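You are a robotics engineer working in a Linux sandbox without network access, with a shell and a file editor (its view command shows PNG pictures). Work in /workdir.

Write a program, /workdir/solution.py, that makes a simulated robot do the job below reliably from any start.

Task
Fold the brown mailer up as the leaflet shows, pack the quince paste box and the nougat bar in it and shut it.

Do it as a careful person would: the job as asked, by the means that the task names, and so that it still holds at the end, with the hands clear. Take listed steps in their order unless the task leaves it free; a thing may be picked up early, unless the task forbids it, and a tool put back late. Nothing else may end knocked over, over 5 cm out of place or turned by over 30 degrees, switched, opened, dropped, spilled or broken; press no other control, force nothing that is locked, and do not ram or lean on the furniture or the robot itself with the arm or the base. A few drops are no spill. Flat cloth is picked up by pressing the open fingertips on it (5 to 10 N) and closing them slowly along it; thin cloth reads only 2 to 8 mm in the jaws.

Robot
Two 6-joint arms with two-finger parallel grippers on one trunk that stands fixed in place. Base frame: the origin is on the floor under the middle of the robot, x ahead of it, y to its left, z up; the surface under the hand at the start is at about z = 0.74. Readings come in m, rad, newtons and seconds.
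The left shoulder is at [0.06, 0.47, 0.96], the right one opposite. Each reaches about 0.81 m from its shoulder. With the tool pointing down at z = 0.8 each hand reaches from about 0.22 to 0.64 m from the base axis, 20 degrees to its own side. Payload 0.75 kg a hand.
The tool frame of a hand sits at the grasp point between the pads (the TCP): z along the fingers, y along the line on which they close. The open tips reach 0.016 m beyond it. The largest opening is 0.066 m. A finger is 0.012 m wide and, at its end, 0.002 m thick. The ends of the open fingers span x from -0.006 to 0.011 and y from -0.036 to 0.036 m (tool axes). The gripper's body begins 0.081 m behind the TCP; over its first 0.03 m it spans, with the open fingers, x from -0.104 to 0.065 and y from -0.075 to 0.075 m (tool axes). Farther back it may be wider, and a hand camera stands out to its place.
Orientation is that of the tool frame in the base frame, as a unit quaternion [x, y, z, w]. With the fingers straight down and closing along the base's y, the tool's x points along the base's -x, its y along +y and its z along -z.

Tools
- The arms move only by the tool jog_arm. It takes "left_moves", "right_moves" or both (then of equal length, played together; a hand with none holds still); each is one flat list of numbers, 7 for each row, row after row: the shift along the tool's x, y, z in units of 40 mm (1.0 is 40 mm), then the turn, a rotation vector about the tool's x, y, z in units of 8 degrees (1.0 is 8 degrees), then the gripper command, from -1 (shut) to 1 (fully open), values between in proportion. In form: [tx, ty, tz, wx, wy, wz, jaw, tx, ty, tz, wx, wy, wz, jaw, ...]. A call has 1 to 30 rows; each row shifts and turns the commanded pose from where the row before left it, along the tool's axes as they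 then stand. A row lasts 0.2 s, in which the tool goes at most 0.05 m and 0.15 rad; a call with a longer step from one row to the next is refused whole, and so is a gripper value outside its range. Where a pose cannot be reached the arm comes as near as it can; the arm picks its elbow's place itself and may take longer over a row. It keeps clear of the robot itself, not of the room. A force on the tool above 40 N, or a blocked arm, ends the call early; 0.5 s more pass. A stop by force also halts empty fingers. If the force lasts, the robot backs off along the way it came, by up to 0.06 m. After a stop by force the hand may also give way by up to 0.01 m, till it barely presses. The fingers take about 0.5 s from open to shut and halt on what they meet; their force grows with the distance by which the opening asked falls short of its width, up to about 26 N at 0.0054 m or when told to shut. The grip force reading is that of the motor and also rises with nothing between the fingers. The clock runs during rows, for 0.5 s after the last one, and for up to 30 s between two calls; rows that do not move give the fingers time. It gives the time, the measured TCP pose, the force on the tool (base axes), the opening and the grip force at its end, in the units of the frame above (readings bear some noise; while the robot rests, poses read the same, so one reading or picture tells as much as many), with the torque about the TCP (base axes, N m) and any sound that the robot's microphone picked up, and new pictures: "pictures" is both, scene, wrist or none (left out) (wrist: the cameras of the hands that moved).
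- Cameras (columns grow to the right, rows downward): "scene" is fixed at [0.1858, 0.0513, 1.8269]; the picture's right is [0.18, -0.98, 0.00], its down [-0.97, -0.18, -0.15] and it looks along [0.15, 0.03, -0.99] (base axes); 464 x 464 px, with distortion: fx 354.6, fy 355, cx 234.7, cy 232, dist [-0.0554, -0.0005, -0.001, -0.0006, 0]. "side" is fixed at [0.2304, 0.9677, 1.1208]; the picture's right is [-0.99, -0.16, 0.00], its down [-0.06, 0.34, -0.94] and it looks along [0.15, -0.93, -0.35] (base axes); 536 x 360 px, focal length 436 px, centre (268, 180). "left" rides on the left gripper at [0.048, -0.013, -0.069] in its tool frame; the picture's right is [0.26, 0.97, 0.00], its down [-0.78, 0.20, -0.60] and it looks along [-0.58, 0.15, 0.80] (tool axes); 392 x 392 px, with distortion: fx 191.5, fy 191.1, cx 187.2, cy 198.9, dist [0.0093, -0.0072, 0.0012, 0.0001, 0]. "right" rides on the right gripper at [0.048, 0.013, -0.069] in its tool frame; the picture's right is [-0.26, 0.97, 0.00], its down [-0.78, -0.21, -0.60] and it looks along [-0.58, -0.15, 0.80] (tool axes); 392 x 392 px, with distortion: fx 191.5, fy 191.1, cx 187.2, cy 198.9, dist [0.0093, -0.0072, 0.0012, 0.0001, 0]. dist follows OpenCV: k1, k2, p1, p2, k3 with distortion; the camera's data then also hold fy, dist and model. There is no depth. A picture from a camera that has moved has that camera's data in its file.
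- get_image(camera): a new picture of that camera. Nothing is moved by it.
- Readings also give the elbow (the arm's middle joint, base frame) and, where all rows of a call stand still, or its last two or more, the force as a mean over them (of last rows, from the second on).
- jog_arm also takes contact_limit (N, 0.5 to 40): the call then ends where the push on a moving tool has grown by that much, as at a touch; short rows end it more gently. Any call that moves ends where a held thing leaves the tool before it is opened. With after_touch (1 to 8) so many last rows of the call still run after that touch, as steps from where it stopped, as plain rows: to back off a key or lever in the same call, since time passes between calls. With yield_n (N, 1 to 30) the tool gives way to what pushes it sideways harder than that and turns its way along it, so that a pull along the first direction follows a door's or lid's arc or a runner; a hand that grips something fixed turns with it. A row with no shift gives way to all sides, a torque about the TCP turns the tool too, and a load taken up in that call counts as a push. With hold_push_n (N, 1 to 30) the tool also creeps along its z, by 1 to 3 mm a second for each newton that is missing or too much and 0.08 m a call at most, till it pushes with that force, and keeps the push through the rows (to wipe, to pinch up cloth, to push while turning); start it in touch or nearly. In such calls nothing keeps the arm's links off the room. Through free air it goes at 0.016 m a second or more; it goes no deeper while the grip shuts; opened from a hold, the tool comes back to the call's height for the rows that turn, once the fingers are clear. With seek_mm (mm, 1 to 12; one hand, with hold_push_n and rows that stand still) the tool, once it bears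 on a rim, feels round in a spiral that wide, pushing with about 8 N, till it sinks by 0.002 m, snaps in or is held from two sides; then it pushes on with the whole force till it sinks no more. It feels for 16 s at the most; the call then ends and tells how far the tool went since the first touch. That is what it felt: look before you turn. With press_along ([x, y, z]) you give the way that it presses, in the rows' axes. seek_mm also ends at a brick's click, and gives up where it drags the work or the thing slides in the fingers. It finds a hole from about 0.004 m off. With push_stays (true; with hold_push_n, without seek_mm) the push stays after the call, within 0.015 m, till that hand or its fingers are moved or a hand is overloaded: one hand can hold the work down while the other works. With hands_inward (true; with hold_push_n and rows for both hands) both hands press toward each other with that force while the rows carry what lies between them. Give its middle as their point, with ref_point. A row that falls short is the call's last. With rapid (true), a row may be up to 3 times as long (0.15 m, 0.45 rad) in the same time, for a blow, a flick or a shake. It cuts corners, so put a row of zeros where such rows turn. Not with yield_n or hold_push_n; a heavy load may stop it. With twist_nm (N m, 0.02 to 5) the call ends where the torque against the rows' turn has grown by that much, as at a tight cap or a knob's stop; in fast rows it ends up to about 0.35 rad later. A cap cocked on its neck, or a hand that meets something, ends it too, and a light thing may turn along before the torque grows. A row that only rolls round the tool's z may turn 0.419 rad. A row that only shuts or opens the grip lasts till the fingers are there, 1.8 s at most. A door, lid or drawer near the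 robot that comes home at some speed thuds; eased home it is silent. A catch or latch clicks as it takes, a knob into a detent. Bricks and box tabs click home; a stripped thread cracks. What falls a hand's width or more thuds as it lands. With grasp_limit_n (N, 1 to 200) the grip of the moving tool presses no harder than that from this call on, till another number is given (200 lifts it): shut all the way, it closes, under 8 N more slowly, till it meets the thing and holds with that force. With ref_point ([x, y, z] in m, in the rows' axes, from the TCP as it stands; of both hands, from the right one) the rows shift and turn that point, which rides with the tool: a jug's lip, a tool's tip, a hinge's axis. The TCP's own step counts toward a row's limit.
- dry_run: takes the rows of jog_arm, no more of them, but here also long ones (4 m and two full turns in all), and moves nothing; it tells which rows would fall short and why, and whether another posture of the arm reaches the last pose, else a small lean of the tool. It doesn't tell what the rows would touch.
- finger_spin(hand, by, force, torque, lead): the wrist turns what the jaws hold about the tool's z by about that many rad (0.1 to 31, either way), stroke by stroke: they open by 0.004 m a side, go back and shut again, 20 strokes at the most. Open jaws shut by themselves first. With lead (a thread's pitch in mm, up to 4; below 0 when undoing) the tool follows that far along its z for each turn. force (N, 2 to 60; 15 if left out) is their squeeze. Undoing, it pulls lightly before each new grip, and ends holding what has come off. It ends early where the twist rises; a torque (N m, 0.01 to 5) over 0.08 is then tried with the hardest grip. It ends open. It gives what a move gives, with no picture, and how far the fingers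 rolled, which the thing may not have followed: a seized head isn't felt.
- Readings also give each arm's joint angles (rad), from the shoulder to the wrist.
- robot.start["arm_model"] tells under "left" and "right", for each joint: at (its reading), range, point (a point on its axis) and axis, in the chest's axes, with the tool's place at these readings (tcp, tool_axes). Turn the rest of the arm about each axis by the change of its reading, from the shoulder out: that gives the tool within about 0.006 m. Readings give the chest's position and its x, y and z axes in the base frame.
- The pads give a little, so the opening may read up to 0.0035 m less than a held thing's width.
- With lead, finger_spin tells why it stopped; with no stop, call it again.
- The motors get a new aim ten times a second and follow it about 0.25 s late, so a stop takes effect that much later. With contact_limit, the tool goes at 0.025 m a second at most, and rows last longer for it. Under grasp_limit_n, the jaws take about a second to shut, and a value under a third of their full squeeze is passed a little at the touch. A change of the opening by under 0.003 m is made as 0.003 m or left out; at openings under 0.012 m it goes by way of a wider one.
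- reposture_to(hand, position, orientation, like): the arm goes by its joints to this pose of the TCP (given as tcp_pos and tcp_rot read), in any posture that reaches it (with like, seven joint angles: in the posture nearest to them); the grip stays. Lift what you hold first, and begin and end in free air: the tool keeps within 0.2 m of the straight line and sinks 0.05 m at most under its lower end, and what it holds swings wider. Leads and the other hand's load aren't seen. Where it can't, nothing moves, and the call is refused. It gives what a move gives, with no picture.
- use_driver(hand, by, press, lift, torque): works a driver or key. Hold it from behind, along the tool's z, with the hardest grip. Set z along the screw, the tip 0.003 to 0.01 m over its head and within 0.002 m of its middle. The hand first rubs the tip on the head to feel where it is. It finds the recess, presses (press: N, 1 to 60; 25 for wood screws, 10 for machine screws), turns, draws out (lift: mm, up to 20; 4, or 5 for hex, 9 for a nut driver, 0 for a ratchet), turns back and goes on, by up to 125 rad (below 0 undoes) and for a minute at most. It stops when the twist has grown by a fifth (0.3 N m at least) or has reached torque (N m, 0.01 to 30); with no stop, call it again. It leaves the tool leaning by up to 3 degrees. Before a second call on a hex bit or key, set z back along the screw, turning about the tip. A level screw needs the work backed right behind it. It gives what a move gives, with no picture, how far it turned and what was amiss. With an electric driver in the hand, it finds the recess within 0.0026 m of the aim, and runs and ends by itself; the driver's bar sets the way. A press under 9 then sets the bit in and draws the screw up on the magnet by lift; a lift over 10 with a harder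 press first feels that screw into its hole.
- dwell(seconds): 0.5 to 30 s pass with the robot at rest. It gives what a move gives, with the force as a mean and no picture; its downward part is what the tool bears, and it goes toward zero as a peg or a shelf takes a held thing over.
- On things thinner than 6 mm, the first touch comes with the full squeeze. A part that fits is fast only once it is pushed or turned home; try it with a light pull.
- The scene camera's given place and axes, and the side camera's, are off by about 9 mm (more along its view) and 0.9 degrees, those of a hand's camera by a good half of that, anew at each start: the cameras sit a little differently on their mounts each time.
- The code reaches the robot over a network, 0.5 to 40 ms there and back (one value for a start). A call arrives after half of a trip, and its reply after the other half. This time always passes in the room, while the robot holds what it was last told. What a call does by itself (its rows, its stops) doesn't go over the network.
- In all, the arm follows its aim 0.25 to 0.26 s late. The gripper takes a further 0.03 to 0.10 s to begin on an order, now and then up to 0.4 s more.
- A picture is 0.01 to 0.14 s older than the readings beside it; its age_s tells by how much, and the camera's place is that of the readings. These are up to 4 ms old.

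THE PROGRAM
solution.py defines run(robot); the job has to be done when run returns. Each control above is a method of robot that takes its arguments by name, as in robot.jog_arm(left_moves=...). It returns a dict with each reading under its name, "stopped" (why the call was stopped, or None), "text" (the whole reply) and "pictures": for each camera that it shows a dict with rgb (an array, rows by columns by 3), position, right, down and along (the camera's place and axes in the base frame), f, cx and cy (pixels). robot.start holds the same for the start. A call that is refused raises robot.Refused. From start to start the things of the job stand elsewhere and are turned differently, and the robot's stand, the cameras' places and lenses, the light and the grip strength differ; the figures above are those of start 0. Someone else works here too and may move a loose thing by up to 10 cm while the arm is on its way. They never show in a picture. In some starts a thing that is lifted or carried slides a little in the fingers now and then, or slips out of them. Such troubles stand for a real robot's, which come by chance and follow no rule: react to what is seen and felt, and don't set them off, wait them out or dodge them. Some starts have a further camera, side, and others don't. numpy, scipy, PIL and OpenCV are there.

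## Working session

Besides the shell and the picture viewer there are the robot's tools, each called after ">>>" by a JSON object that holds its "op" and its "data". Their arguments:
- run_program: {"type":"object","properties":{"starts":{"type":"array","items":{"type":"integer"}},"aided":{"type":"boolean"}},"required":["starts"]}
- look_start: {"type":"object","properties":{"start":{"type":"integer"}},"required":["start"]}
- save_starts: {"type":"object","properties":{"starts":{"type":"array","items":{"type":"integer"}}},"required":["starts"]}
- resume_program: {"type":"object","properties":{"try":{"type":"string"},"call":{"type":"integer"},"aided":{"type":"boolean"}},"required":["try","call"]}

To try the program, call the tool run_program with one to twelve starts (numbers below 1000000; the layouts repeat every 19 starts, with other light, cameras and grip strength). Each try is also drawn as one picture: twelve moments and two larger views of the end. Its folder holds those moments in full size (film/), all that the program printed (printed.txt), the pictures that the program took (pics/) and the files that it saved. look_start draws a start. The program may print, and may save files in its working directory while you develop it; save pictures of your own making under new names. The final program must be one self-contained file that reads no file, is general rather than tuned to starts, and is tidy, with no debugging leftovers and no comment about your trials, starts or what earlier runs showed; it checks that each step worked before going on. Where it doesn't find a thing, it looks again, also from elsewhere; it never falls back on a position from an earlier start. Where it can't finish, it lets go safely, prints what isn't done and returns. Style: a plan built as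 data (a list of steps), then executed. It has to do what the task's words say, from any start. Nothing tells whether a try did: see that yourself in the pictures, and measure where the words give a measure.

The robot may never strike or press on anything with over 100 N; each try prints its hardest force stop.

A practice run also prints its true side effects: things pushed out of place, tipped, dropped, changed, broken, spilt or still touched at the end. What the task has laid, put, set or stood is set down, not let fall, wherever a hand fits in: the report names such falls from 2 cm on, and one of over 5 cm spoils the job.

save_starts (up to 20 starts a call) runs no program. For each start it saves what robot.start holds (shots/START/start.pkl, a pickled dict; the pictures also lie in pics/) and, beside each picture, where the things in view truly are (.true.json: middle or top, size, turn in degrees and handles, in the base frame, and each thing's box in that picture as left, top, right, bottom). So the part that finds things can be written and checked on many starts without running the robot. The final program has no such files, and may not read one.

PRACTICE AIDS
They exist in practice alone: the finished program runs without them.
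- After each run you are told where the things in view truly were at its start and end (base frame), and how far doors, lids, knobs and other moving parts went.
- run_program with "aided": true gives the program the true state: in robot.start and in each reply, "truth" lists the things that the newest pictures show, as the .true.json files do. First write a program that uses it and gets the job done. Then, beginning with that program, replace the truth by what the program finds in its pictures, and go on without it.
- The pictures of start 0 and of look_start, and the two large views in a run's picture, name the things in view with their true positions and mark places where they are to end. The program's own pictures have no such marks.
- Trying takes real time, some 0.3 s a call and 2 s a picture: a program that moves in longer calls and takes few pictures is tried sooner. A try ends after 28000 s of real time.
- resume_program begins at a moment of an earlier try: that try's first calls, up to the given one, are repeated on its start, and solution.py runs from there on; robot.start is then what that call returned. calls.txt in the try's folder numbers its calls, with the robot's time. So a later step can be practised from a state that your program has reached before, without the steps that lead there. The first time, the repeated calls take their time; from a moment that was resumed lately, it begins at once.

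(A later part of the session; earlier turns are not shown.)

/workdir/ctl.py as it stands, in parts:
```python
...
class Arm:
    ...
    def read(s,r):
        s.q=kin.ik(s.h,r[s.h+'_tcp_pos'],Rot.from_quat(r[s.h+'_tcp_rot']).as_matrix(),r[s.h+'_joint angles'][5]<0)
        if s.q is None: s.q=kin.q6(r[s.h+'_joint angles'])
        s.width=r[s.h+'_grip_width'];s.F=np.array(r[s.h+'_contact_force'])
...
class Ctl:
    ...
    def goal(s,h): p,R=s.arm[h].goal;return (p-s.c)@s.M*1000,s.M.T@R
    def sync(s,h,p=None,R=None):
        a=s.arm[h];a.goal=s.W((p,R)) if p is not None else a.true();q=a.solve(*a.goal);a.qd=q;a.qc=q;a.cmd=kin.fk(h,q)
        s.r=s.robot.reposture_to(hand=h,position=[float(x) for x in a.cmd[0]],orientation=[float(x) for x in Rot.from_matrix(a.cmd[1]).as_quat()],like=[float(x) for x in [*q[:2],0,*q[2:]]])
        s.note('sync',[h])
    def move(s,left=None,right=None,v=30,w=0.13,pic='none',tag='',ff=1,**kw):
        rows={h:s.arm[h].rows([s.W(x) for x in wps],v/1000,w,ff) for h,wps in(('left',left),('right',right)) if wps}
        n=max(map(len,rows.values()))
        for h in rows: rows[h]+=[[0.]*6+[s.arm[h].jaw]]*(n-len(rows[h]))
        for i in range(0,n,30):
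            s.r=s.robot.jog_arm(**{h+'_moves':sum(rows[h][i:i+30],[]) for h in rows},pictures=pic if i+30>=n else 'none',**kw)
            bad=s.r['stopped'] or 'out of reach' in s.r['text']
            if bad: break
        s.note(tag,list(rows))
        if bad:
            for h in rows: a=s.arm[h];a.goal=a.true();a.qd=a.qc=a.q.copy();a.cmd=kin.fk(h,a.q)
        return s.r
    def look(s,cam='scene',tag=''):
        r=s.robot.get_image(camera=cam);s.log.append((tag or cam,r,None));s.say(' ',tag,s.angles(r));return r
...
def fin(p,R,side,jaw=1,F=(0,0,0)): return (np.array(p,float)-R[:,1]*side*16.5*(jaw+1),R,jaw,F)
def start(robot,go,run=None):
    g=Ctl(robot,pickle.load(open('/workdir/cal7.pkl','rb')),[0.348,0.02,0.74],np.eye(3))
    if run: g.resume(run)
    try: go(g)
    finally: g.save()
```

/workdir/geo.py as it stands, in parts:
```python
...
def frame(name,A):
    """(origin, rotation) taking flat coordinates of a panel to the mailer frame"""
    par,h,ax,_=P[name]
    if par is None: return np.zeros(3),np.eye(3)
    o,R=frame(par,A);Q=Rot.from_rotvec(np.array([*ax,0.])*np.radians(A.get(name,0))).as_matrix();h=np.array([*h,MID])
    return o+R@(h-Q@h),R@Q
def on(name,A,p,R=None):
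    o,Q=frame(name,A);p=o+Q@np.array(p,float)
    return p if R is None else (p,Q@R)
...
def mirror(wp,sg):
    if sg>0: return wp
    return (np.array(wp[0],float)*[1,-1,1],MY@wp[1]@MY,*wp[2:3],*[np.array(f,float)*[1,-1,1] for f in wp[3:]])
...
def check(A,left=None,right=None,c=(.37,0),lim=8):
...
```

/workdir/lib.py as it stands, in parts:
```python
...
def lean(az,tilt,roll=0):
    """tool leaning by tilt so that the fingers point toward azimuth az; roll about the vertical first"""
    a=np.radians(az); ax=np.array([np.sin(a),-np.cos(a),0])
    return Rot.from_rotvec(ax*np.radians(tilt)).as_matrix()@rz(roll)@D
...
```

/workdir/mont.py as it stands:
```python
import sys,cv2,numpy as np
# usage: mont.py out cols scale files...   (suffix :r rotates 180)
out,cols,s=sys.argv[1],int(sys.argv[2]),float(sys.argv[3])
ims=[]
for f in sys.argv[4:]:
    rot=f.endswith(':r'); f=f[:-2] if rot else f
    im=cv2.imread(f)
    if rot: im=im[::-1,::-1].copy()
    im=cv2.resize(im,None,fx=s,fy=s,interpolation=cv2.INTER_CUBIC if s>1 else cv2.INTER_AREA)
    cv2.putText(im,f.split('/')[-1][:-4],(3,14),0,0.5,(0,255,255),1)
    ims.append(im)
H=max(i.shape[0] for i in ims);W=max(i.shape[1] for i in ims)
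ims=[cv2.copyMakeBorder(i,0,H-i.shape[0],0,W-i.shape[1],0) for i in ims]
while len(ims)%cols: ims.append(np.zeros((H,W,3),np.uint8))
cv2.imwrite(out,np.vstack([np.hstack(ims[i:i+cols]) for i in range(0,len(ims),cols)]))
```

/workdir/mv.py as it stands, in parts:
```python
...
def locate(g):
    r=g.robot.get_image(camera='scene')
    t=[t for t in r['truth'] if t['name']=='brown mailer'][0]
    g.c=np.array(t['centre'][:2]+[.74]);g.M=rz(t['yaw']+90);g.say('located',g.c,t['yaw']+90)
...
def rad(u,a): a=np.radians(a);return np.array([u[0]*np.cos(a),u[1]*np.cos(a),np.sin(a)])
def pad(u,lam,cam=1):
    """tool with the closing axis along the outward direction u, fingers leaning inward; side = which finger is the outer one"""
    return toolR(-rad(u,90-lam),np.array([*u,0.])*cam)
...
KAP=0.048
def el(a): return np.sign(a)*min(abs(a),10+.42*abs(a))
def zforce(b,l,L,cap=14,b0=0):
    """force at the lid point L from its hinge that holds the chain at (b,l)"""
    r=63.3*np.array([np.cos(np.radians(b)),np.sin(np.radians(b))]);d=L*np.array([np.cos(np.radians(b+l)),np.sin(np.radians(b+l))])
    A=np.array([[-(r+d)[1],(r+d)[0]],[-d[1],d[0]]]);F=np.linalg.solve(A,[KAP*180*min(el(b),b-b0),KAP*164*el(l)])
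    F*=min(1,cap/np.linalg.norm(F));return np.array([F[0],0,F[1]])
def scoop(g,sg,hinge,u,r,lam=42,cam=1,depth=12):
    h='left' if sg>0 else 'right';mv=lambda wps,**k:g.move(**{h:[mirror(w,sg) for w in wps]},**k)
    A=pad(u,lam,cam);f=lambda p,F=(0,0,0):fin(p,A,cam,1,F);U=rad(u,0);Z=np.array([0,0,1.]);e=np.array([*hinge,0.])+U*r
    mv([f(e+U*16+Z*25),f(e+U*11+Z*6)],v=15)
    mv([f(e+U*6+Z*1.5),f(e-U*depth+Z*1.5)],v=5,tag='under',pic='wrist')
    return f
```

```bash
cd /workdir
cat > st.py <<'EOF'
from mv import *
def setpose(g,x,y,yaw=0): g.c=np.array([x,y,.74]);g.M=rz(yaw)
def now(g,name):
    return [t['now'] for t in g.r['truth'] if t['name']=='brown mailer '+name]
def hold(g,h,p,R,jaw,N=26,side=(0,0),up=80):
    p=np.array(p,float)
    g.move(**{h:[(p+[0,0,up],R,jaw),(p+[0,0,12],R,jaw)]})
    g.move(**{h:[(p+[0,0,2],R,jaw),(p+[0,0,2],R,jaw,[0,0,-N/2]),(p+[0,0,2],R,jaw,[0,0,-N]),(p+[0,0,2],R,jaw,[*side,-N])]},v=5,tag='hold')
def unhold(g,h,up=80):
    p,R=g.goal(h);j=g.arm[h].jaw
    g.move(**{h:[(p,R,j,[0,0,-12]),(p+[0,0,1],R,j),(p+[0,0,12],R,j),(p+[0,0,up],R,j)]})
def pry(g,sg,hinge,u,r,N,top,kap,lam=5,cam=1,up=90,turn=0,N0=None):
    h='left' if sg>0 else 'right';mv=lambda wps,**k:g.move(**{h:[mirror(w,sg) for w in wps]},**k)
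    f=lambda p,F=(0,0,0),t=0:fin(p,pad(u,lam-t,cam),cam,1,F);o=np.array([*hinge,0.]);U=rad(u,0);e=o+U*r;N0=N0 or N
    mv([f(e+U*10+Z*up),f(e+U*8+Z*12)])
    mv([f(e+U*5+Z*4),f(e+U*5,-2*Z),f(e+U*4-Z,-8*Z),f(e-Z,-4*Z-4*U),f(e-U-Z,-min(N0,10)*U-4*Z)]+[f(e-U-Z,-N0*U-Z*k) for k in(13,22,22,13,5)],v=3,tag='in',pic='wrist')
    n=int(np.ceil(top/5))
    mv([f(o+rad(u,a)*(r-1),-rad(u,a)*np.interp(a,[0,20],[N0,N])+rad(u,a+90)*kap*el(a)/r,min(turn,a)) for a in np.linspace(0,top,n+1)],v=50,tag='lift')
    back=top*.4
    mv([f(o+rad(u,top)*(r-1),t=turn),f(o+rad(u,back)*(r+6),t=turn*.5),f(o+rad(u,back)*(r+15)+Z*10)],v=8,tag='off',pic='wrist')
RW=frame('wingL',dict(wingL=48))[1].T@pad((0,1),42)
def back1(g):
    H=lean(0,0,179);H0=lean(90,30,90)
    g.sync('right',[150,-100,150],H0);g.sync('left',[150,200,150],D)
    hold(g,'right',[175,-55,3],H0,1,24,(0,6))
    pry(g,1,(182,82),(0,1),52.4,14,35,KAP*99)
    u=(0,1);o=np.array([182,82,1.5]);f=scoop(g,1,(182,82),u,52.4);A=pad(u,42)
    tip=lambda a:o+rad(u,a)*52-rad(u,48)*15-rad(u,a+90)*1.5
    g.move(left=[f(tip(a)) for a in(20,30,40,48)],v=5,tag='up')
    g.move(left=[fin(o+rad(u,48)*r-rad(u,138)*2,A,1,j) for r,j in((37,0.3),(15,-.3))],v=5,tag='slide')
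    g.move(left=[(o+rad(u,48)*15,A,j) for j in(-.6,-1,-1,-1)],tag='pinch',pic='wrist')
    unhold(g,'right',40)
    g.move(right=[([-15,-30,60],H,1)],w=.14)
    hold(g,'right',[-15,-15,0],H,1,26,up=40)
    g.move(left=[(*on('wingL',dict(back=b,lid=l,wingL=w),[182,97,1.5],RW),-1) for b,l,w in((15,-8,45),(35,-15,35),(60,-20,18),(80,-20,5),(102,-20,0))],v=8,w=.08,tag='lifted',pic='wrist')
    g.r=g.robot.dwell(seconds=8)
    S=dict(back=54,lid=-3)
    g.move(left=[(*on('wingL',dict(back=b,lid=l),[182,97,1.5],RW),-1) for b,l in((80,-12),(54,-3))],v=8,w=.08,tag='back')
    g.move(left=[(*on('lid',S,[182,y,1.5],RW),0) for y in(97,97,170)],v=20,tag='open',pic='wrist')
def drag(g,h,to,yaw=0,N=15):
    """move the blank so that its centre is at base position to"""
    p,R=g.goal(h);j=g.arm[h].jaw
    Q=g.M.T@rz(yaw);d=(np.array([*to,.74])-g.c)@g.M*1000;F=d/np.linalg.norm(d)*N*.55-Z*N
    g.move(**{h:[(p,R,j,-Z*N),(p,R,j,F),(d+Q@p,Q@R,j,F),(d+Q@p,Q@R,j,F),(d+Q@p,Q@R,j,-Z*N)]},v=10,w=.03,tag='drag')
def sweep(o,u,r,a,lam,depth=12,kap=0):
    """outer fingertip position and force that hold a flap at angle a"""
    p=o+rad(u,a)*r-rad(u,max(a,90-lam))*depth-rad(u,a+90)*1.5
    p[2]=max(p[2],1.5)
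    return p,rad(u,a+90)*kap*el(a)/(r-depth*(a>90-lam))
def front(g):
    HF=lean(90,25,-90)
    g.move(right=[([0,-90,130],g.goal('right')[1],-1)])
    g.sync('right',[10,-90,130],HF)
    hold(g,'right',[30,-58,0],HF,-1,26,(-8,0))
    u=(-1,0)
    g.sync('left',[-90,60,150],pad(u,5,-1))
    pry(g,1,(-56.5,-28),u,61.3,18,52,KAP*180,cam=-1)
    o=np.array([-56.5,35,1.5]);A=lambda lam:rx(-15)@pad(u,lam,-1)
    g.move(left=[fin([-130,35,30],A(8),-1),fin([-124,35,8],A(8),-1)],v=15,tag='under',pic='wrist')
    for aa in((22,30,40,50,60),(70,80,90,100),(110,120,130,140,148)):
        w=[]
        for a in aa:
            lam=np.interp(a,[22,60],[8,15]);p,F=sweep(o,u,61.3,a,lam,np.interp(a,[22,60],[17,12]),kap=KAP*180)
            w.append(fin(p,A(lam),-1,np.interp(a,[60,120],[1,0]),F*np.interp(a,[22,60],[.3,1])))
        g.move(left=w,v=6,tag=f'push {a}',pic='wrist');g.look('side')
    g.r=g.robot.dwell(seconds=11);g.look('side')
    w=[]
    for a in(135,120,105,90,75):
        p,F=sweep(o,u,61.3,a,15);w.append(fin(p,A(15),-1,0 if a>110 else 1,rad(u,a+90)*max(0,a-90)/60*10))
    g.move(left=w+[fin(p+[-5,0,70],A(15),-1)],v=10,tag='ease',pic='wrist');g.look('side')
def back2(g):
    S=dict(back=43,lid=0);H=lean(0,0,179)
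    unhold(g,'right',100)
    g.move(left=[([-40,200,170],g.goal('left')[1],1)],right=[([0,-90,130],g.goal('right')[1],-1)])
    g.sync('right',[-5,-40,130],H)
    hold(g,'right',[-10,-5,0],H,1,26,(5,0))
    g.sync('left',*on('lid',S,[185,200,20],RW))
    g.move(left=[(*on('lid',S,[185,y,1.5],RW),j) for y,j in((170,1),(66,1))],v=20,tag='on',pic='wrist')
    g.move(left=[(*on('lid',S,[185,66,1.5],RW),j) for j in(0,-.6,-1,-1)],tag='pinch',pic='wrist')
    for b,l in((52,-15),(68,-38),(82,-54),(96,-64),(108,-70),(130,-72),(150,-75)):
        F=zforce(b,l,65,20,43)
        g.move(left=[(*on('lid',dict(back=b,lid=l),[185,66,1.5],RW),-1,F)],v=5,w=.05,tag=f'b{b} l{l} F{F.round()}',pic='wrist')
        if b==108:
            g.look('side');unhold(g,'right',80)
            g.move(right=[([-45,-40,120],H,1),([-45,-200,150],H,1)],tag='holder off',pic='wrist')
    g.look('side');g.r=g.robot.dwell(seconds=12);g.look('side')
    g.move(left=[(*on('lid',dict(back=b,lid=l),[185,66,1.5],RW),-1,zforce(b,l,65,20)*k) for b,l,k in((128,-65,.66),(108,-55,.33),(88,-42,0))],v=8,w=.08,tag='ease',pic='wrist')
    S=dict(back=88,lid=-42)
    g.move(left=[(*on('lid',S,[185,y,1.5],RW),.3) for y in(66,66,66,170)],v=20,tag='open',pic='both')
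    g.look('side')
def earway(e,a,z=26,r=36):
    """closed tip position and force that hold the left front (e=-1) or back (e=1) ear at angle a"""
    d=np.array([-e*np.sin(np.radians(a)),np.cos(np.radians(a)),0]);n=np.array([-e*d[1],e*d[0],0])
    return np.array([e*58.5,90,z])+d*r-n*np.interp(a,[0,60,90],[12,6,4]),n*KAP*57*el(max(a,0))/r
def EARR(e): return lean(-90+15*(e>0),40,-90+15*(e>0))
HE=lean(90,20,90)
def ear(g,sg,e,top=125):
    h='left' if sg>0 else 'right';mv=lambda wps,**k:g.move(**{h:[mirror(w,sg) for w in wps]},**k);R=EARR(e)
    p,_=earway(e,-15)
    mv([(p+[0,45,50],R,-1),(p+[0,30,10],R,-1),(p,R,-1)],v=20,tag='ear')
    for aa in((0,20,40,60),(80,100,112,top)):
        mv([(earway(e,a)[0],R,-1,earway(e,a)[1]) for a in aa],v=8,tag=f'ear {aa[-1]}',pic='wrist')
    g.r=g.robot.dwell(seconds=10);g.look('side')
    mv([(earway(e,a)[0],R,-1) for a in(100,75,60)]+[(earway(e,60)[0]+[0,50,40],R,-1)],v=15,tag='ear off',pic='wrist')
def ears(g,sg):
    h,o=('left','right')[::sg]
    g.sync(o,*mirror(([-12,-90,150],HE),sg));g.sync(h,*mirror(([-40,220,130],EARR(-1)),sg))
    hold(g,o,*mirror(([-12,-45,0],HE),sg),-1,22)
    ear(g,sg,-1);ear(g,sg,1)
    unhold(g,o,120)
EOF
cat > solution.py <<'EOF'
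import sys; sys.path.insert(0,'/workdir')
from st import *
def run(robot): start(robot,go)
def go(g):
    back1(g)
    locate(g)
    drag(g,'right',(0.375,0.02))
    unhold(g,'right')
    locate(g)
    front(g)
    locate(g)
    back2(g)
    locate(g)
    ears(g,1);locate(g);ears(g,-1);locate(g);g.look('side')
EOF
python3 - <<'EOF'
from st import *
c=(.37,.02)
S=dict(back=85,front=87,lid=-40,wingL=10)
HF=([-12,-45,1],HE,-1)
print(check(S,None,HF,c))
for e in(-1,1):
  for a in(-15,0,40,80,100,125):
    print(e,a,check(dict(S,**{('fearL' if e<0 else 'bearL'):max(a,0)}),(earway(e,a)[0],EARR(e),-1),None,c))
print(check(S,(earway(-1,125)[0],EARR(-1),-1),HF,c))
u=(-1,0);HF=([30,-58,1],lean(90,25,-90),-1)
print(check(dict(back=41),fin([-128,-28,0],pad(u,5,-1),-1),HF,c))
print(check(dict(back=41,front=52),fin([-94,-28,48],pad(u,5,-1),-1),HF,c))
print(check(dict(back=41,front=22),fin([-124,35,8],rx(-15)@pad(u,8,-1),-1),HF,c))
H=([-10,-5,2],lean(0,0,179),1)
for b,l in((43,0),(82,-54),(108,-70)):
    S=dict(back=b,lid=l,front=87);print(check(S,(*on('lid',S,[185,66,1.5],RW),-1),H,c))
EOF
```

```text
R:m26 q3=87 q456=[21, 36, -54] f+/floor=-4 f+/table=-1 f-/floor=-4 f-/table=-1 rail/wingR=5
-1 -15 L:m33 q3=131 q456=[98, 30, -142] f+/fearL=7
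-1 0 L:m34 q3=130 q456=[96, 30, -141] f+/fearL=-1
-1 40 L:m41 q3=125 q456=[88, 32, -134] f+/fearL=-1 f-/fearL=4
-1 80 L:m40 q3=119 q456=[83, 31, -127] f+/fearL=-1 f-/fearL=-1
-1 100 L:m39 q3=116 q456=[82, 31, -125] f+/fearL=-2 f-/fearL=-2
-1 125 L:m38 q3=115 q456=[82, 30, -123] f+/fearL=-1 f-/fearL=-2
1 -15 L:m34 q3=107 q456=[76, 28, -113] f+/wingL=3 f-/bearL=-1 f-/wingL=6
1 0 L:m36 q3=109 q456=[79, 28, -115] f+/bearL=5 f-/bearL=-6
1 40 L:m38 q3=115 q456=[87, 26, -122] f+/bearL=4 f-/bearL=-4
1 80 L:m38 q3=116 q456=[91, 24, -123] f+/bearL=-1 f-/bearL=-2
1 100 L:m38 q3=114 q456=[90, 23, -120] f+/bearL=-2 f-/bearL=-2
1 125 L:m36 q3=111 q456=[87, 22, -116] f+/bearL=-2 f-/bearL=-1 rail/wingL=-1
L:m38 q3=115 q456=[82, 30, -123] R:m26 q3=87 q456=[21, 36, -54] f+/floor=-4 f+/table=-1 f-/floor=-4 f-/table=-1 rail/wingR=5 hands dummy/dummy=37
L:m21 q3=73 q456=[-6, 57, -19] f+/floor=4 f+/front=3 f+/table=6 f-/table=-0 R:m25 q3=86 q456=[32, 35, 111] f+/floor=-4 f+/table=-1 f-/floor=-4 f-/table=-1 hands f+/rail=11
L:m23 q3=67 q456=[-5, 64, -23] f-/front=-1 R:m25 q3=86 q456=[32, 35, 111] f+/floor=-4 f+/table=-1 f-/floor=-4 f-/table=-1 hands f+/body=14
L:m38 q3=106 q456=[-1, 25, -26] f-/table=6 R:m25 q3=86 q456=[32, 35, 111] f+/floor=-4 f+/table=-1 f-/floor=-4 f-/table=-1 hands dummy/rail=50
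L:m9 q3=77 q456=[105, 77, -92] f+/lid=-2 f+/wingL=-2 f-/lid=-2 f-/wingL=-2 R:m11 q3=52 q456=[0, 69, -120] f+/floor=-1 f+/front=8 f+/table=2 f-/floor=-1 f-/table=2 hands f-/cam=70
L:m13 q3=85 q456=[107, 77, -82] f+/lid=-2 f+/wingL=-2 f-/lid=-2 f-/wingL=-2 R:m11 q3=52 q456=[0, 69, -120] f+/floor=-1 f+/front=8 f+/table=2 f-/floor=-1 f-/table=2 hands f-/body=69
L:m18 q3=95 q456=[110, 78, -97] f+/lid=-2 f+/wingL=-2 f-/lid=-2 f-/wingL=-2 R:m11 q3=52 q456=[0, 69, -120] f+/floor=-1 f+/front=8 f+/table=2 f-/floor=-1 f-/table=2 cam/lid=4 hands f+/body=50
```

```bash
cd /workdir && sed -i 's/np.interp(a,\[0,60,90\],\[12,6,4\])/np.interp(a,[0,60,90],[13+3*e,7+e,5])/; s/lean(-90+15\*(e>0),40,-90+15\*(e>0))/lean(-90+20*(e>0),40,-90+20*(e>0))/' st.py
```

```text
(no output)
```

>>> {"op": "run_program", "data": {"starts": [7], "aided": true}}

```text
start 7: the program ran to its end; ended at 252 s after 108 calls; force stops 2, the hardest at 40 N; side effects: none; picture: runs/027_start7/film.png
truly, at the start (base frame, m): brown mailer middle [0.348, 0.02, 0.741], turned -90.0 degrees; quince paste box middle [0.379, -0.353, 0.749], turned -91.0 degrees; brown mailer inside top [0.352, 0.02, 0.743], turned -90.0 degrees; nougat bar middle [0.384, 0.422, 0.749], turned 41.0 degrees; brown mailer left inner wall middle [0.348, 0.214, 0.741], turned to 0.0 degrees (shut 90.0, open 0.0); brown mailer left wall top middle [0.348, 0.18, 0.741], turned to 0.0 degrees (shut 90.0, open 0.0); brown mailer left back ear middle [0.435, 0.135, 0.741], turned to 0.0 degrees (shut 90.0, open 0.0); brown mailer left outer wall middle [0.348, 0.145, 0.741], turned to -0.0 degrees (shut 90.0, open 0.0); brown mailer left lid wing middle [0.523, 0.125, 0.741], turned to 0.0 degrees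 (shut 90.0, open 0.0); brown mailer left front ear middle [0.261, 0.135, 0.741], turned to -0.0 degrees (shut 90.0, open 0.0); brown mailer back wall middle [0.436, 0.02, 0.741], turned to -0.0 degrees (shut 90.0, open 0.0); brown mailer right front ear middle [0.261, -0.095, 0.741], turned to -0.0 degrees (shut 90.0, open 0.0); brown mailer right outer wall middle [0.348, -0.105, 0.741], turned to -0.0 degrees (shut 90.0, open 0.0); brown mailer lid middle [0.522, 0.02, 0.741], turned to -0.0 degrees (shut 90.0, open 0.0); brown mailer right wall top middle [0.348, -0.14, 0.741], turned to 0.0 degrees (shut 90.0, open 0.0); brown mailer front wall middle [0.26, 0.02, 0.741], turned to 0.0 degrees (shut 90.0, open 0.0)
truly, at the end (base frame, m): brown mailer middle [0.446, -0.008, 0.741], turned -91.0 degrees; quince paste box middle [0.379, -0.353, 0.749], turned -91.0 degrees; brown mailer inside top [0.45, -0.008, 0.743], turned -91.0 degrees; nougat bar middle [0.384, 0.422, 0.749], turned 41.0 degrees; brown mailer right inner wall middle [0.443, -0.202, 0.742], turned to -0.0 degrees (shut 90.0, open 0.0); brown mailer right front ear middle [0.377, -0.121, 0.77], turned to -15.2 degrees (shut 90.0, open 0.0); brown mailer right wall top middle [0.444, -0.168, 0.742], turned to 0.0 degrees (shut 90.0, open 0.0); brown mailer right outer wall middle [0.444, -0.133, 0.742], turned to 0.0 degrees (shut 90.0, open 0.0); brown mailer front wall middle [0.385, -0.007, 0.772], turned to 81.9 degrees (shut 90.0, open 0.0); brown mailer right back ear middle [0.514, -0.124, 0.769], turned to -7.8 degrees (shut 90.0, open 0.0); brown mailer left front ear middle [0.38, 0.107, 0.77], turned to -15.4 degrees (shut 90.0, open 0.0); brown mailer back wall middle [0.513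, -0.009, 0.771], turned to 70.0 degrees (shut 90.0, open 0.0); brown mailer lid middle [0.573, -0.01, 0.825], turned to -44.3 degrees (shut 90.0, open 0.0); brown mailer right lid wing middle [0.572, -0.115, 0.825], turned to 0.3 degrees (shut 90.0, open 0.0); brown mailer left lid wing middle [0.573, 0.095, 0.828], turned to 10.6 degrees (shut 90.0, open 0.0); brown mailer left back ear middle [0.517, 0.106, 0.769], turned to -7.8 degrees (shut 90.0, open 0.0)
truly, parts that move: brown mailer left inner wall turns from 90 (shut) to 0 (open) degrees: 0 at the start, -0.1 to 0 on the way, -0.1 at the end; brown mailer left wall top turns from 90 (shut) to 0 (open) degrees: 0 at the start, -0.1 to 0 on the way, -0.1 at the end; brown mailer left back ear turns from 90 (shut) to 0 (open) degrees: 0 at the start, -19.8 to 0.1 on the way, -7.8 at the end; brown mailer left outer wall turns from 90 (shut) to 0 (open) degrees: -0 at the start, -0.2 to 0.9 on the way, 0.1 at the end; brown mailer left lid wing turns from 90 (shut) to 0 (open) degrees: 0 at the start, 0 to 46.5 on the way, 10.6 at the end; brown mailer left front ear turns from 90 (shut) to 0 (open) degrees: -0 at the start, -40.5 to -0 on the way, -15.4 at the end; brown mailer back wall turns from 90 (shut) to 0 (open) degrees: -0 at the start, -0.1 to 144.9 on the way, 70 at the end; brown mailer right front ear turns from 90 (shut) to 0 (open) degrees: -0 at the start, -40.5 to 0.1 on the way, -15.2 at the end
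```

```bash
cd /workdir && grep -v '^[0-9]*  [LR]\[' runs/027_start7/out.txt | cut -c1-150
```

```text
2 sync R[148, -101, 146] e[-1.8, -0.7, -4.4] F[1, 1, 2] | M0 
4 sync L[144, 202, 144] e[-5.6, 2.0, -6.3] F[-6, 4, -1] | M0 
7 hold R[174, -53, 4] e[-0.6, 2.1, -0.5] F[5, -3, 21] | M[0, 0, 1] y0 t0 
12 in L[182, 101, 2] e[0.1, 0.9, -0.0] F[-4, 16, 12] | M[0, 0, 1] y0 t0 
14 lift L[182, 94, 29] e[0.3, 2.8, -3.1] F[-11, 21, 7] | M[0, 0, 1] y0 t0 LLW=30
16 off L[184, 114, 31] e[1.8, -0.4, 2.0] F[11, -7, -2] | M[0, 0, 1] y0 t0 LLW=10
20 under L[183, 100, 23] e[1.3, 2.3, -0.6] F[-7, 4, 2] | M[0, 0, 1] y0 t0 LLW=11
22 up L[183, 87, 48] e[1.3, 4.0, -1.7] F[0, 2, -6] | M[0, 0, 1] y0 t0 LLW=43
24 slide L[183, 87, 17] e[1.0, 1.9, -1.9] F[-6, 4, 2] | M[0, 0, 1] y0 t0 LLW=40
26 pinch L[184, 92, 12] e[2.0, -0.3, -0.9] F[6, -1, 6] | M[0, 1, 1] y0 t0 LLW=46
32 hold R[-17, -16, 1] e[-2.1, -0.7, -0.7] F[5, 11, 32] | M[0, 1, 0] y0 t0 LLW=46
38 lifted L[57, 100, 127] e[5.3, 2.6, 2.2] F[8, -4, -5] | M[-1, 1, 0] y1 t0 BW=91 L=-5
50 back L[134, 100, 99] e[0.8, 3.1, -2.4] F[-6, 4, 2] | M[-2, 1, 0] y1 t0 BW=51
52 open L[132, 171, 101] e[-0.5, 1.1, 0.3] F[6, -1, -5] | M[-2, 1, 0] y1 t0 BW=47 LLW=10
located [0.346 0.021 0.74 ] 1.0
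54 drag R[15, -19, 2] e[-0.6, -1.6, -0.4] F[-4, -4, 17] | M[31, -2, 0] y-1 t0 BW=43 LLW=11
located [0.377 0.019 0.74 ] -1.0
61 sync R[6, -93, 108] e[-3.6, -2.8, -21.9] F[5, 5, -2] | M[0, 0, 0] y-1 t0 BW=43 LLW=11
64 hold R[30, -57, 4] e[-0.0, 1.4, 2.2] F[9, 0, 28] | M[1, 1, 0] y-1 t0 BW=43 LLW=11
67 sync L[-94, 68, 128] e[-3.6, 7.7, -21.9] F[0, -1, -3] | M[1, 1, 0] y-1 t0 BW=43
72 in L[-84, -27, 0] e[0.1, 1.2, -2.1] F[-20, 9, 7] | M[1, 1, 0] y-1 t0 BW=43
75 lift L[-50, -23, 51] e[10.5, 4.7, 0.3] F[-7, 4, 0] | M[1, 1, 0] y-1 t0 BW=43 FW=64
77 off L[-95, -28, 42] e[-0.1, -0.3, 1.9] F[5, -8, -3] | M[1, 1, 0] y-1 t0 BW=43 FW=29
79 under L[-90, 32, 15] e[1.6, -3.7, 2.7] F[-1, 2, 1] | M[1, 1, 0] y-1 t0 BW=43 FW=29
83 push 60 L[-51, 37, 52] e[2.6, -0.4, 1.2] F[-3, 1, -7] | M[0, 1, 0] y-1 t0 BW=43 FW=62
   M[0, 1, 0] y-1 t0 BW=43 FW=62
85 push 100 L[-23, 36, 59] e[4.9, -0.1, 2.9] F[-7, 4, 3] | M[0, 1, 0] y-2 t0 BW=43 FW=103
   M[0, 1, 0] y-2 t0 BW=43 FW=103
87 push 148 L[3, 38, 35] e[2.7, 1.8, 2.2] F[-9, 9, 16] | M[0, 1, 0] y-2 t0 BW=43 FW=145 LFE=-21 RFE=-21
   M[0, 1, 0] y-2 t0 BW=43 FW=146 LFE=-22 RFE=-22
   M[0, 1, 0] y-2 t0 BW=43 FW=150 LFE=-40 RFE=-40
103 ease L[-44, 37, 128] e[-0.3, -0.4, 0.9] F[-1, 1, -3] | M[0, 1, 0] y-2 t0 BW=43 FW=89 LFE=-20 RFE=-20
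   M[0, 1, 0] y-2 t0 BW=43 FW=89 LFE=-20 RFE=-20
located [0.377 0.02  0.74 ] -2.0
110 sync R[-6, -44, 122] e[-1.3, -4.0, -7.7] F[-6, -9, -1] | M[0, 0, 0] y-2 t0 BW=43 FW=89 LFE=-20 RFE=-20
114 hold R[-12, -5, 2] e[-2.2, -0.3, -0.4] F[3, 11, 33] | M[0, 0, 0] y-2 t0 BW=43 FW=89 LFE=-20 RFE=-20
116 sync L[133, 199, 96] e[-4.7, -0.9, -7.0] F[-7, 0, 3] | M[0, 0, 0] y-2 t0 BW=43 FW=89 LFE=-20 LLW=11 RFE=-20
118 on L[150, 67, 87] e[-0.6, 0.7, -1.9] F[-6, 3, 4] | M[0, 0, 0] y-2 t0 BW=43 FW=89 LFE=-20 LLW=11 RFE=-20
120 pinch L[151, 66, 87] e[1.0, 0.2, -2.5] F[-7, 2, 3] | M[0, 0, 0] y-2 t0 BW=43 FW=89 LFE=-20 LLW=7 RFE=-20
121 b52 l-15 F[-14.   0. -13.] L[146, 67, 91] e[-1.4, 0.5, 0.5] F[18, -2, 3] | M[0, 0, 0] y-2 t0 BW=52 FW=89 L=-13 LFE=-20 LLW=7 RFE=-20
122 b68 l-38 F[-11.   0. -10.] L[135, 66, 92] e[-1.5, 0.4, -0.3] F[14, -1, 2] | M[0, 0, 0] y-2 t0 BW=69 FW=89 L=-38 LFE=-20 LLW=7 RFE=-20
123 b82 l-54 F[-11.   0. -10.] L[119, 66, 93] e[-3.8, 0.2, -1.6] F[12, -1, 2] | M[0, 0, 0] y-2 t0 BW=86 FW=89 L=-58 LFE=-20 LLW=7 RFE=-20
125 b96 l-64 F[-10.   0. -12.] L[100, 66, 95] e[-5.3, 0.1, -4.4] F[10, 0, 2] | M[0, 0, 0] y-2 t0 BW=102 FW=89 L=-72 LFE=-20 LLW=8 RFE=-20
126 b108 l-70 F[ -9.   0. -13.] L[80, 66, 94] e[-8.5, -0.1, -7.4] F[9, 0, 1] | M[0, 0, 0] y-2 t0 BW=118 FW=89 L=-81 LFE=-20 LLW=7 RFE=-20
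   M[0, 0, 0] y-2 t0 BW=118 FW=89 L=-81 LFE=-20 LLW=7 RFE=-20
130 holder off R[-44, -199, 150] e[1.0, 0.6, 0.0] F[4, 4, 0] | M[-3, -1, 0] y-2 t0 BW=118 L=-81 LFE=-20 LLW=7 RFE=-20
133 b130 l-72 F[ -4.   0. -16.] L[43, 65, 98] e[-7.5, -0.7, -7.6] F[6, -2, 4] | M[-5, 0, 1] y-2 t0 BW=137 FW=89 L=-80 LBE=-2 LFE=-20 LLW=7 RFE=-20
135 b150 l-75 F[  0.   0. -18.] L[20, 66, 101] e[1.9, 0.5, 5.3] F[5, -4, 10] | M[-4, 0, 1] y-2 t1 BW=142 FW=89 L=-68 LBE=-11 LFE=-20 LLW=8 RFE=-20
   M[-4, 0, 1] y-2 t1 BW=142 FW=89 L=-68 LBE=-12 LFE=-20 LLW=8 RFE=-20
   M[-4, 0, 1] y-2 t0 BW=145 FW=89 L=-70 LBE=-20 LFE=-20 LLW=8 RFE=-20
150 ease L[104, 67, 111] e[-0.1, 0.6, -0.9] F[-6, 2, 3] | M[2, -2, 1] y-1 t0 BW=89 L=-43 LBE=-8 LLW=7 RFE=-20
153 open L[104, 170, 113] e[0.3, -0.2, 1.2] F[6, -1, -5] | M[2, -2, 0] y-1 t0 L=-43 LBE=-8 LLW=10 RBE=-8 RFE=-20
   M[2, -2, 0] y-1 t0 L=-43 LBE=-8 LLW=10 RBE=-8 RFE=-20
located [0.379 0.018 0.74 ] -1.0
155 sync R[-17, -95, 144] e[-4.7, -4.6, -6.4] F[-6, -5, 0] | M[0, 0, 0] y-1 t0 FW=89 L=-43 LBE=-8 LLW=10 RBE=-8 RFE=-20
157 sync L[-41, 221, 120] e[-1.0, 0.9, -9.6] F[5, -1, -3] | M[0, 0, 0] y-1 t0 BW=79 FW=89 L=-43 LFE=-20 RBE=-8 RFE=-20
160 hold R[-14, -45, 3] e[-1.5, 0.2, 1.3] F[1, 0, 27] | M[0, 0, 0] y-1 t0 BW=79 FW=89 L=-43 LFE=-20 RBE=-8 RFE=-20
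163 ear L[-78, 134, 27] e[-0.1, 12.2, 1.0] F[-1, -1, 0] STOP stopped in row 10 (left hand): the force on the tool passed its limit at 40 N (the readin
165 ear 60 L[-25, 111, 33] e[4.8, -2.4, 7.3] F[-4, 6, 1] | M[23, -38, 1] y-11 t0 BW=71 FW=91 L=-44 LBE=-8 LFE=-14 RBE=-8 RFE=-20
167 ear 125 L[-27, 67, 35] e[-0.9, -6.5, 8.7] F[-4, 4, 2] | M[26, -50, 0] y-14 t0 BW=71 FW=87 L=-44 LBE=-8 LFE=-15 RBE=-8 RFE=-20
   M[26, -51, 0] y-15 t0 BW=71 FW=86 L=-44 LBE=-8 LFE=-15 RBE=-8 RFE=-20
180 ear off L[-29, 162, 73] e[1.8, -1.5, 6.5] F[4, -2, -4] | M[26, -51, 0] y-15 t0 BW=71 FW=86 L=-44 LBE=-8 LFE=-15 RBE=-8 RFE=-20
183 ear L[87, 118, 36] e[4.0, -2.4, 10.3] F[-4, 3, 4] | M[26, -51, 0] y-15 t0 BW=71 FW=86 LBE=-8 LFE=-15 LLW=10 RBE=-8 RFE=-20
185 ear 60 L[33, 111, 36] e[1.5, -4.4, 9.9] F[5, -3, -3] | M[26, -51, 0] y-15 t0 BW=71 FW=86 L=-44 LBE=-8 LFE=-15 RBE=-8 RFE=-20
187 ear 125 L[33, 69, 38] e[6.4, -4.6, 12.5] F[-4, 3, 2] | M[26, -51, 0] y-15 t0 BW=71 FW=86 LBE=-8 LFE=-15 LLW=10 RBE=-8 RFE=-20
   M[26, -51, 0] y-15 t0 BW=71 FW=86 LBE=-8 LFE=-15 LLW=10 RBE=-8 RFE=-20
200 ear off L[34, 163, 73] e[2.3, -2.3, 7.4] F[4, -3, -4] | M[26, -51, 0] y-15 t0 BW=71 FW=86 L=-44 LBE=-8 LFE=-15 RBE=-8 RFE=-20
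located [ 0.405 -0.033  0.74 ] -15.0
204 sync L[-15, 93, 142] e[-3.0, 3.0, -7.9] F[-6, 5, -1] | M[0, 0, 0] y-15 t0 BW=71 FW=86 L=-44 LBE=-8 LFE=-15 LLW=10 RBE=-8 RFE=-20
206 sync R[-42, -220, 122] e[-2.1, -0.5, -8.2] F[5, 2, -3] | M[0, 0, 0] y-15 t0 BW=71 FW=86 LBE=-8 LFE=-15 LLW=10 RFE=-20
209 hold L[-13, 45, 3] e[-1.4, 0.2, 0.7] F[0, 4, 30] | M[1, 0, 0] y-15 t0 BW=71 FW=86 L=-44 LBE=-8 LFE=-15 LLW=10 RFE=-20
212 ear R[-84, -132, 24] e[-6.6, -9.9, -2.5] F[3, 3, -2] STOP stopped in row 10 (right hand): the force on the tool passed its limit at 40 N (the read
214 ear 60 R[-27, -109, 38] e[3.7, 4.1, 12.2] F[-5, -3, 2] | M[36, 18, 0] y-4 t0 BW=70 FW=82 LBE=-8 LFE=-15 RBE=-8 RFE=-13
216 ear 125 R[-29, -68, 38] e[-3.1, 5.6, 12.1] F[-3, -3, 3] | M[41, 25, 0] y-1 t0 BW=70 FW=82 LBE=-8 LFE=-15 RBE=-8 RFE=-15
   M[41, 25, 0] y-1 t0 BW=70 FW=82 LBE=-8 LFE=-15 RBE=-8 RFE=-15
230 ear off R[-29, -161, 75] e[1.3, 2.1, 9.3] F[4, 4, -4] | M[41, 25, 0] y-1 t0 BW=70 FW=82 LBE=-8 LFE=-15 RBE=-8 RFE=-15
232 ear R[85, -120, 38] e[2.0, 1.0, 12.2] F[-4, -3, 4] | M[41, 25, 0] y-1 t0 BW=70 FW=82 LBE=-8 LFE=-15 RBE=-8 RFE=-15
234 ear 60 R[30, -111, 38] e[-0.9, 3.6, 12.2] F[4, 2, -4] | M[41, 25, 0] y-1 t0 BW=70 FW=82 LBE=-8 LFE=-15 RBE=-8 RFE=-15
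236 ear 125 R[31, -67, 42] e[4.4, 6.1, 16.3] F[-4, -4, 3] | M[41, 25, 0] y-1 t0 BW=70 FW=82 LBE=-8 LFE=-15 RBE=-8 RFE=-15
   M[41, 25, 0] y-1 t0 BW=70 FW=82 LBE=-8 LFE=-15 RBE=-8 RFE=-15
250 ear off R[33, -163, 76] e[1.2, 1.9, 10.3] F[4, 3, -3] | M[41, 25, 0] y-1 t0 BW=70 FW=82 LBE=-8 LFE=-15 RBE=-8 RFE=-15
located [ 0.446 -0.008  0.74 ] -1.0
   M[0, 0, 0] y-1 t0 BW=70 FW=82 L=-44 LBE=-8 LFE=-15 LLW=11 RBE=-8 RFE=-15
```

```bash
cd /workdir && ls runs/027_start7/pics/*.png | sed 's/.*\///' | tr '\n' ' '; grep -n . runs/027_start7/calls.txt | sed -n 60,76p | tr '\n' ';'
```

```text
000_left.png 000_right.png 000_scene.png 000_side.png 007_left.png 010_left.png 013_left.png 017_left.png 023_left.png 028_left.png 030_scene.png 033_scene.png 042_left.png 045_left.png 047_left.png 048_left.png 050_side.png 051_left.png 052_side.png 053_left.png 054_side.png 057_side.png 058_left.png 059_side.png 060_scene.png 068_left.png 070_left.png 071_left.png 072_left.png 073_left.png 074_left.png 076_left.png 077_side.png 079_right.png 080_left.png 082_left.png 083_side.png 086_side.png 087_left.png 088_left.png 088_scene.png 089_side.png 090_scene.png 097_left.png 098_left.png 101_side.png 102_left.png 104_left.png 105_left.png 109_side.png 110_left.png 112_scene.png 118_right.png 120_right.png 123_side.png 124_right.png 126_right.png 127_right.png 130_side.png 131_right.png 133_scene.png 134_side.png 60:60 126.2 s get_image;61:61 128.1 s jog_arm;62:62 130.5 s jog_arm;63:63 132.7 s jog_arm;64:64 134.7 s jog_arm;65:65 134.8 s get_image;66:66 147.3 s dwell;67:67 147.4 s get_image;68:68 150.3 s jog_arm;69:69 153.3 s jog_arm;70:70 153.4 s get_image;71:71 153.4 s get_image;72:72 155.2 s reposture_to;73:73 156.7 s reposture_to;74:74 158.5 s jog_arm;75:75 160.0 s jog_arm;76:76 162.8 s jog_arm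;
```

```bash
cd /workdir && python3 mont.py v/a.png 3 1 runs/027_start7/pics/{057_side,086_side,089_side,088_left,090_scene,097_left}.png
```

```text
(no output)
```

View /workdir/v/a.png

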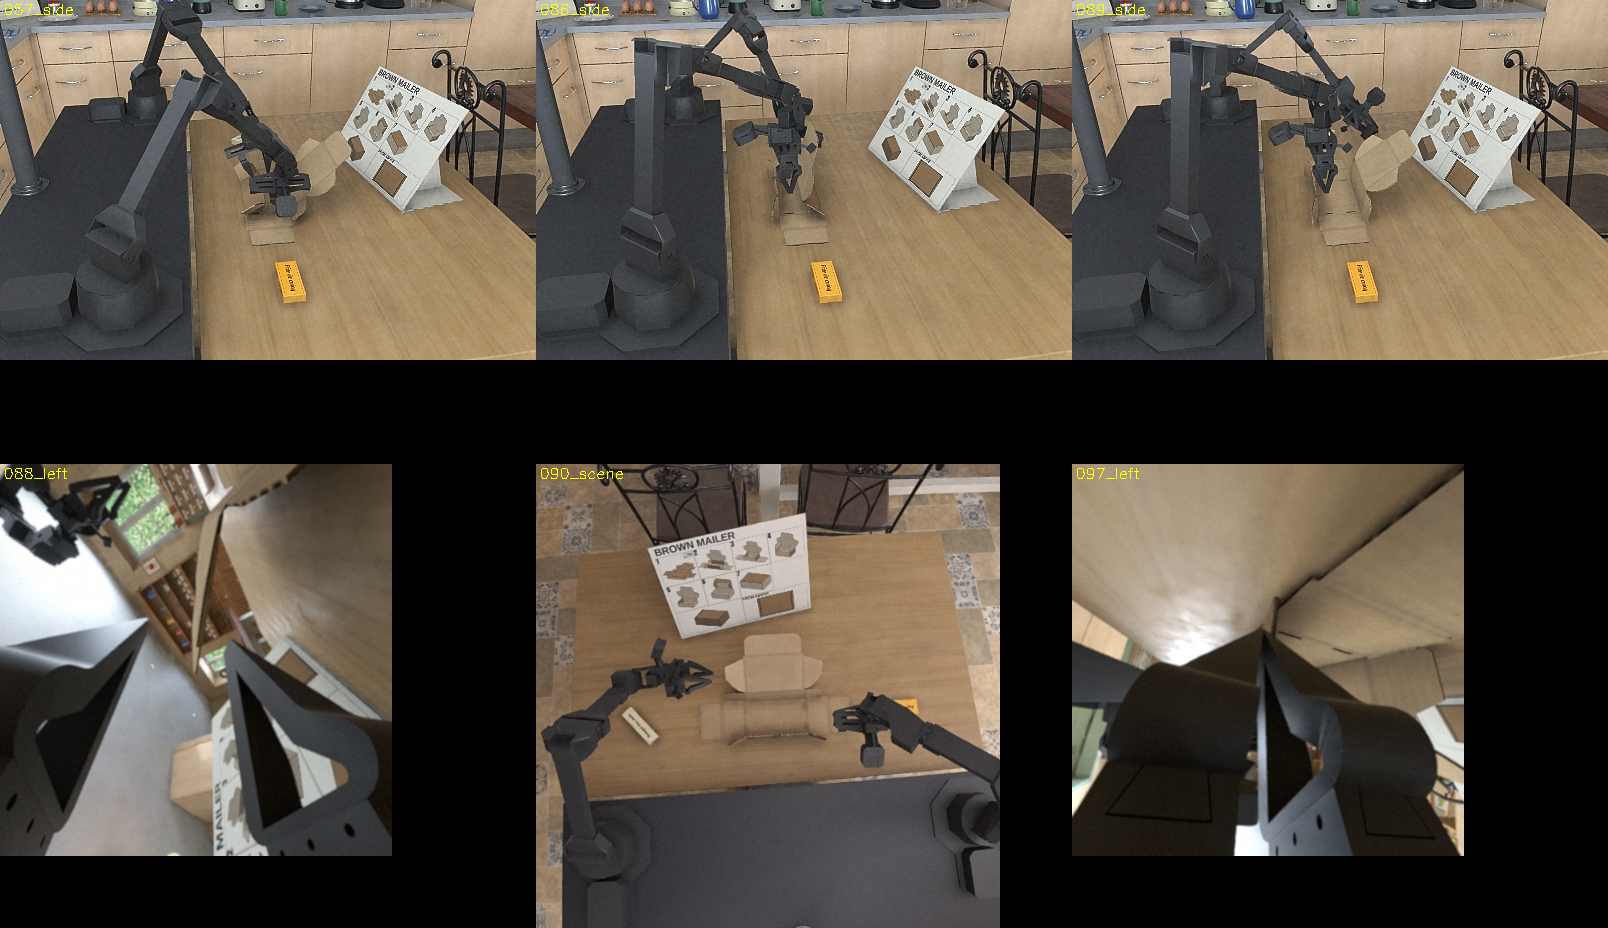

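```bash
cd /workdir
python3 - <<'EOF'
s=open('st.py').read()
i=s.index('def earway');j=s.index('def ears(')
s=s[:i]+'''def earway(e,a,z=26,r=36):
    """closed tip pose and force that hold the left front (e=-1) or back (e=1) ear at angle a"""
    d=np.array([-e*np.sin(np.radians(a)),np.cos(np.radians(a)),0]);n=np.array([-e*d[1],e*d[0],0]);yaw=(e>0)*np.interp(a,[0,80],[0,22])
    return np.array([e*(58.5+3*(e>0)),90,z])+d*r-n*np.interp(a,[0,60,90],[13,7,5]),lean(-90+yaw,40,-90+yaw),-1,n*KAP*57*el(max(a,0))/r
HE=lean(90,20,90)
def ear(g,sg,e,top=125):
    h='left' if sg>0 else 'right';mv=lambda wps,**k:g.move(**{h:[mirror(w,sg) for w in wps]},**k)
    R=earway(e,0)[1];p=np.array([e*103,120,26.])
    mv([(p+[0,70,40],R,-1),(p+[0,35,5],R,-1),(p,R,-1)],v=20,tag='ear')
    for aa in((-20,0,20,40,60),(80,100,112,top)):
        mv([earway(e,a) for a in aa],v=8,tag=f'ear {aa[-1]}',pic='wrist')
    g.r=g.robot.dwell(seconds=10);g.look('side')
    p,R=earway(e,55)[:2]
    mv([earway(e,a)[:3] for a in(100,75,55)]+[(p+[0,60,40],R,-1)],v=15,tag='ear off',pic='wrist')
'''+s[j:]
s=s.replace("EARR(-1)","earway(-1,0)[1]")
open('st.py','w').write(s)
s=open('ctl.py').read()
s=s.replace("""a.cmd=kin.fk(h,a.q)
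        return s.r""","""a.cmd=kin.fk(h,a.q)
            if not kw: raise RuntimeError('stopped')
        return s.r""")
open('ctl.py','w').write(s)
EOF
cat > solution.py <<'EOF'
import sys; sys.path.insert(0,'/workdir')
from st import *
def run(robot): start(robot,go,'027_start7')
def go(g):
    locate(g)
    ears(g,1);locate(g);ears(g,-1);locate(g);g.look('side')
EOF
python3 - <<'EOF'
from st import *
c=(.379,.02)
S=dict(back=79,front=89,lid=-43,wingL=10)
for e in(-1,1):
  print(check(dict(S,fearL=-20,bearL=-8),([e*103,120,26.],earway(e,0)[1],-1),None,c,12))
  for a in(-20,0,40,80,100,125):
    print(e,a,check(dict(S,**{('fearL' if e<0 else 'bearL'):max(a,-8 if e>0 else -20)}),earway(e,a),None,c))
EOF
```

```text
L:m30 q3=133 q456=[103, 29, -145]
-1 -20 L:m35 q3=130 q456=[97, 30, -140] f+/fearL=-4 f-/fearL=7
-1 0 L:m36 q3=129 q456=[93, 31, -139] f+/fearL=2
-1 40 L:m42 q3=123 q456=[86, 32, -133] f+/fearL=1 f-/fearL=6
-1 80 L:m39 q3=117 q456=[81, 32, -126] f+/fearL=-0 f-/fearL=0
-1 100 L:m38 q3=115 q456=[80, 31, -123] f+/fearL=-1 f-/fearL=-1
-1 125 L:m37 q3=113 q456=[80, 30, -121] f+/fearL=-1 f-/fearL=-2
L:m27 q3=91 q456=[58, 44, -108] f+/wingL=-3 f-/wingL=-4
1 -20 L:m29 q3=95 q456=[60, 42, -110] f+/wingL=-4 f-/bearL=1 f-/wingL=5
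1 0 L:m31 q3=99 q456=[62, 41, -113] f+/bearL=7 f+/wingL=3 f-/bearL=-3
1 40 L:m36 q3=111 q456=[78, 30, -118] f+/bearL=4 f-/bearL=-4
1 80 L:m38 q3=116 q456=[98, 20, -124] f+/bearL=1 f-/bearL=-1
1 100 L:m38 q3=114 q456=[98, 18, -121] f+/bearL=-1 f-/bearL=-1
1 125 L:m36 q3=111 q456=[94, 17, -116] f+/bearL=-1 f-/bearL=-1
```

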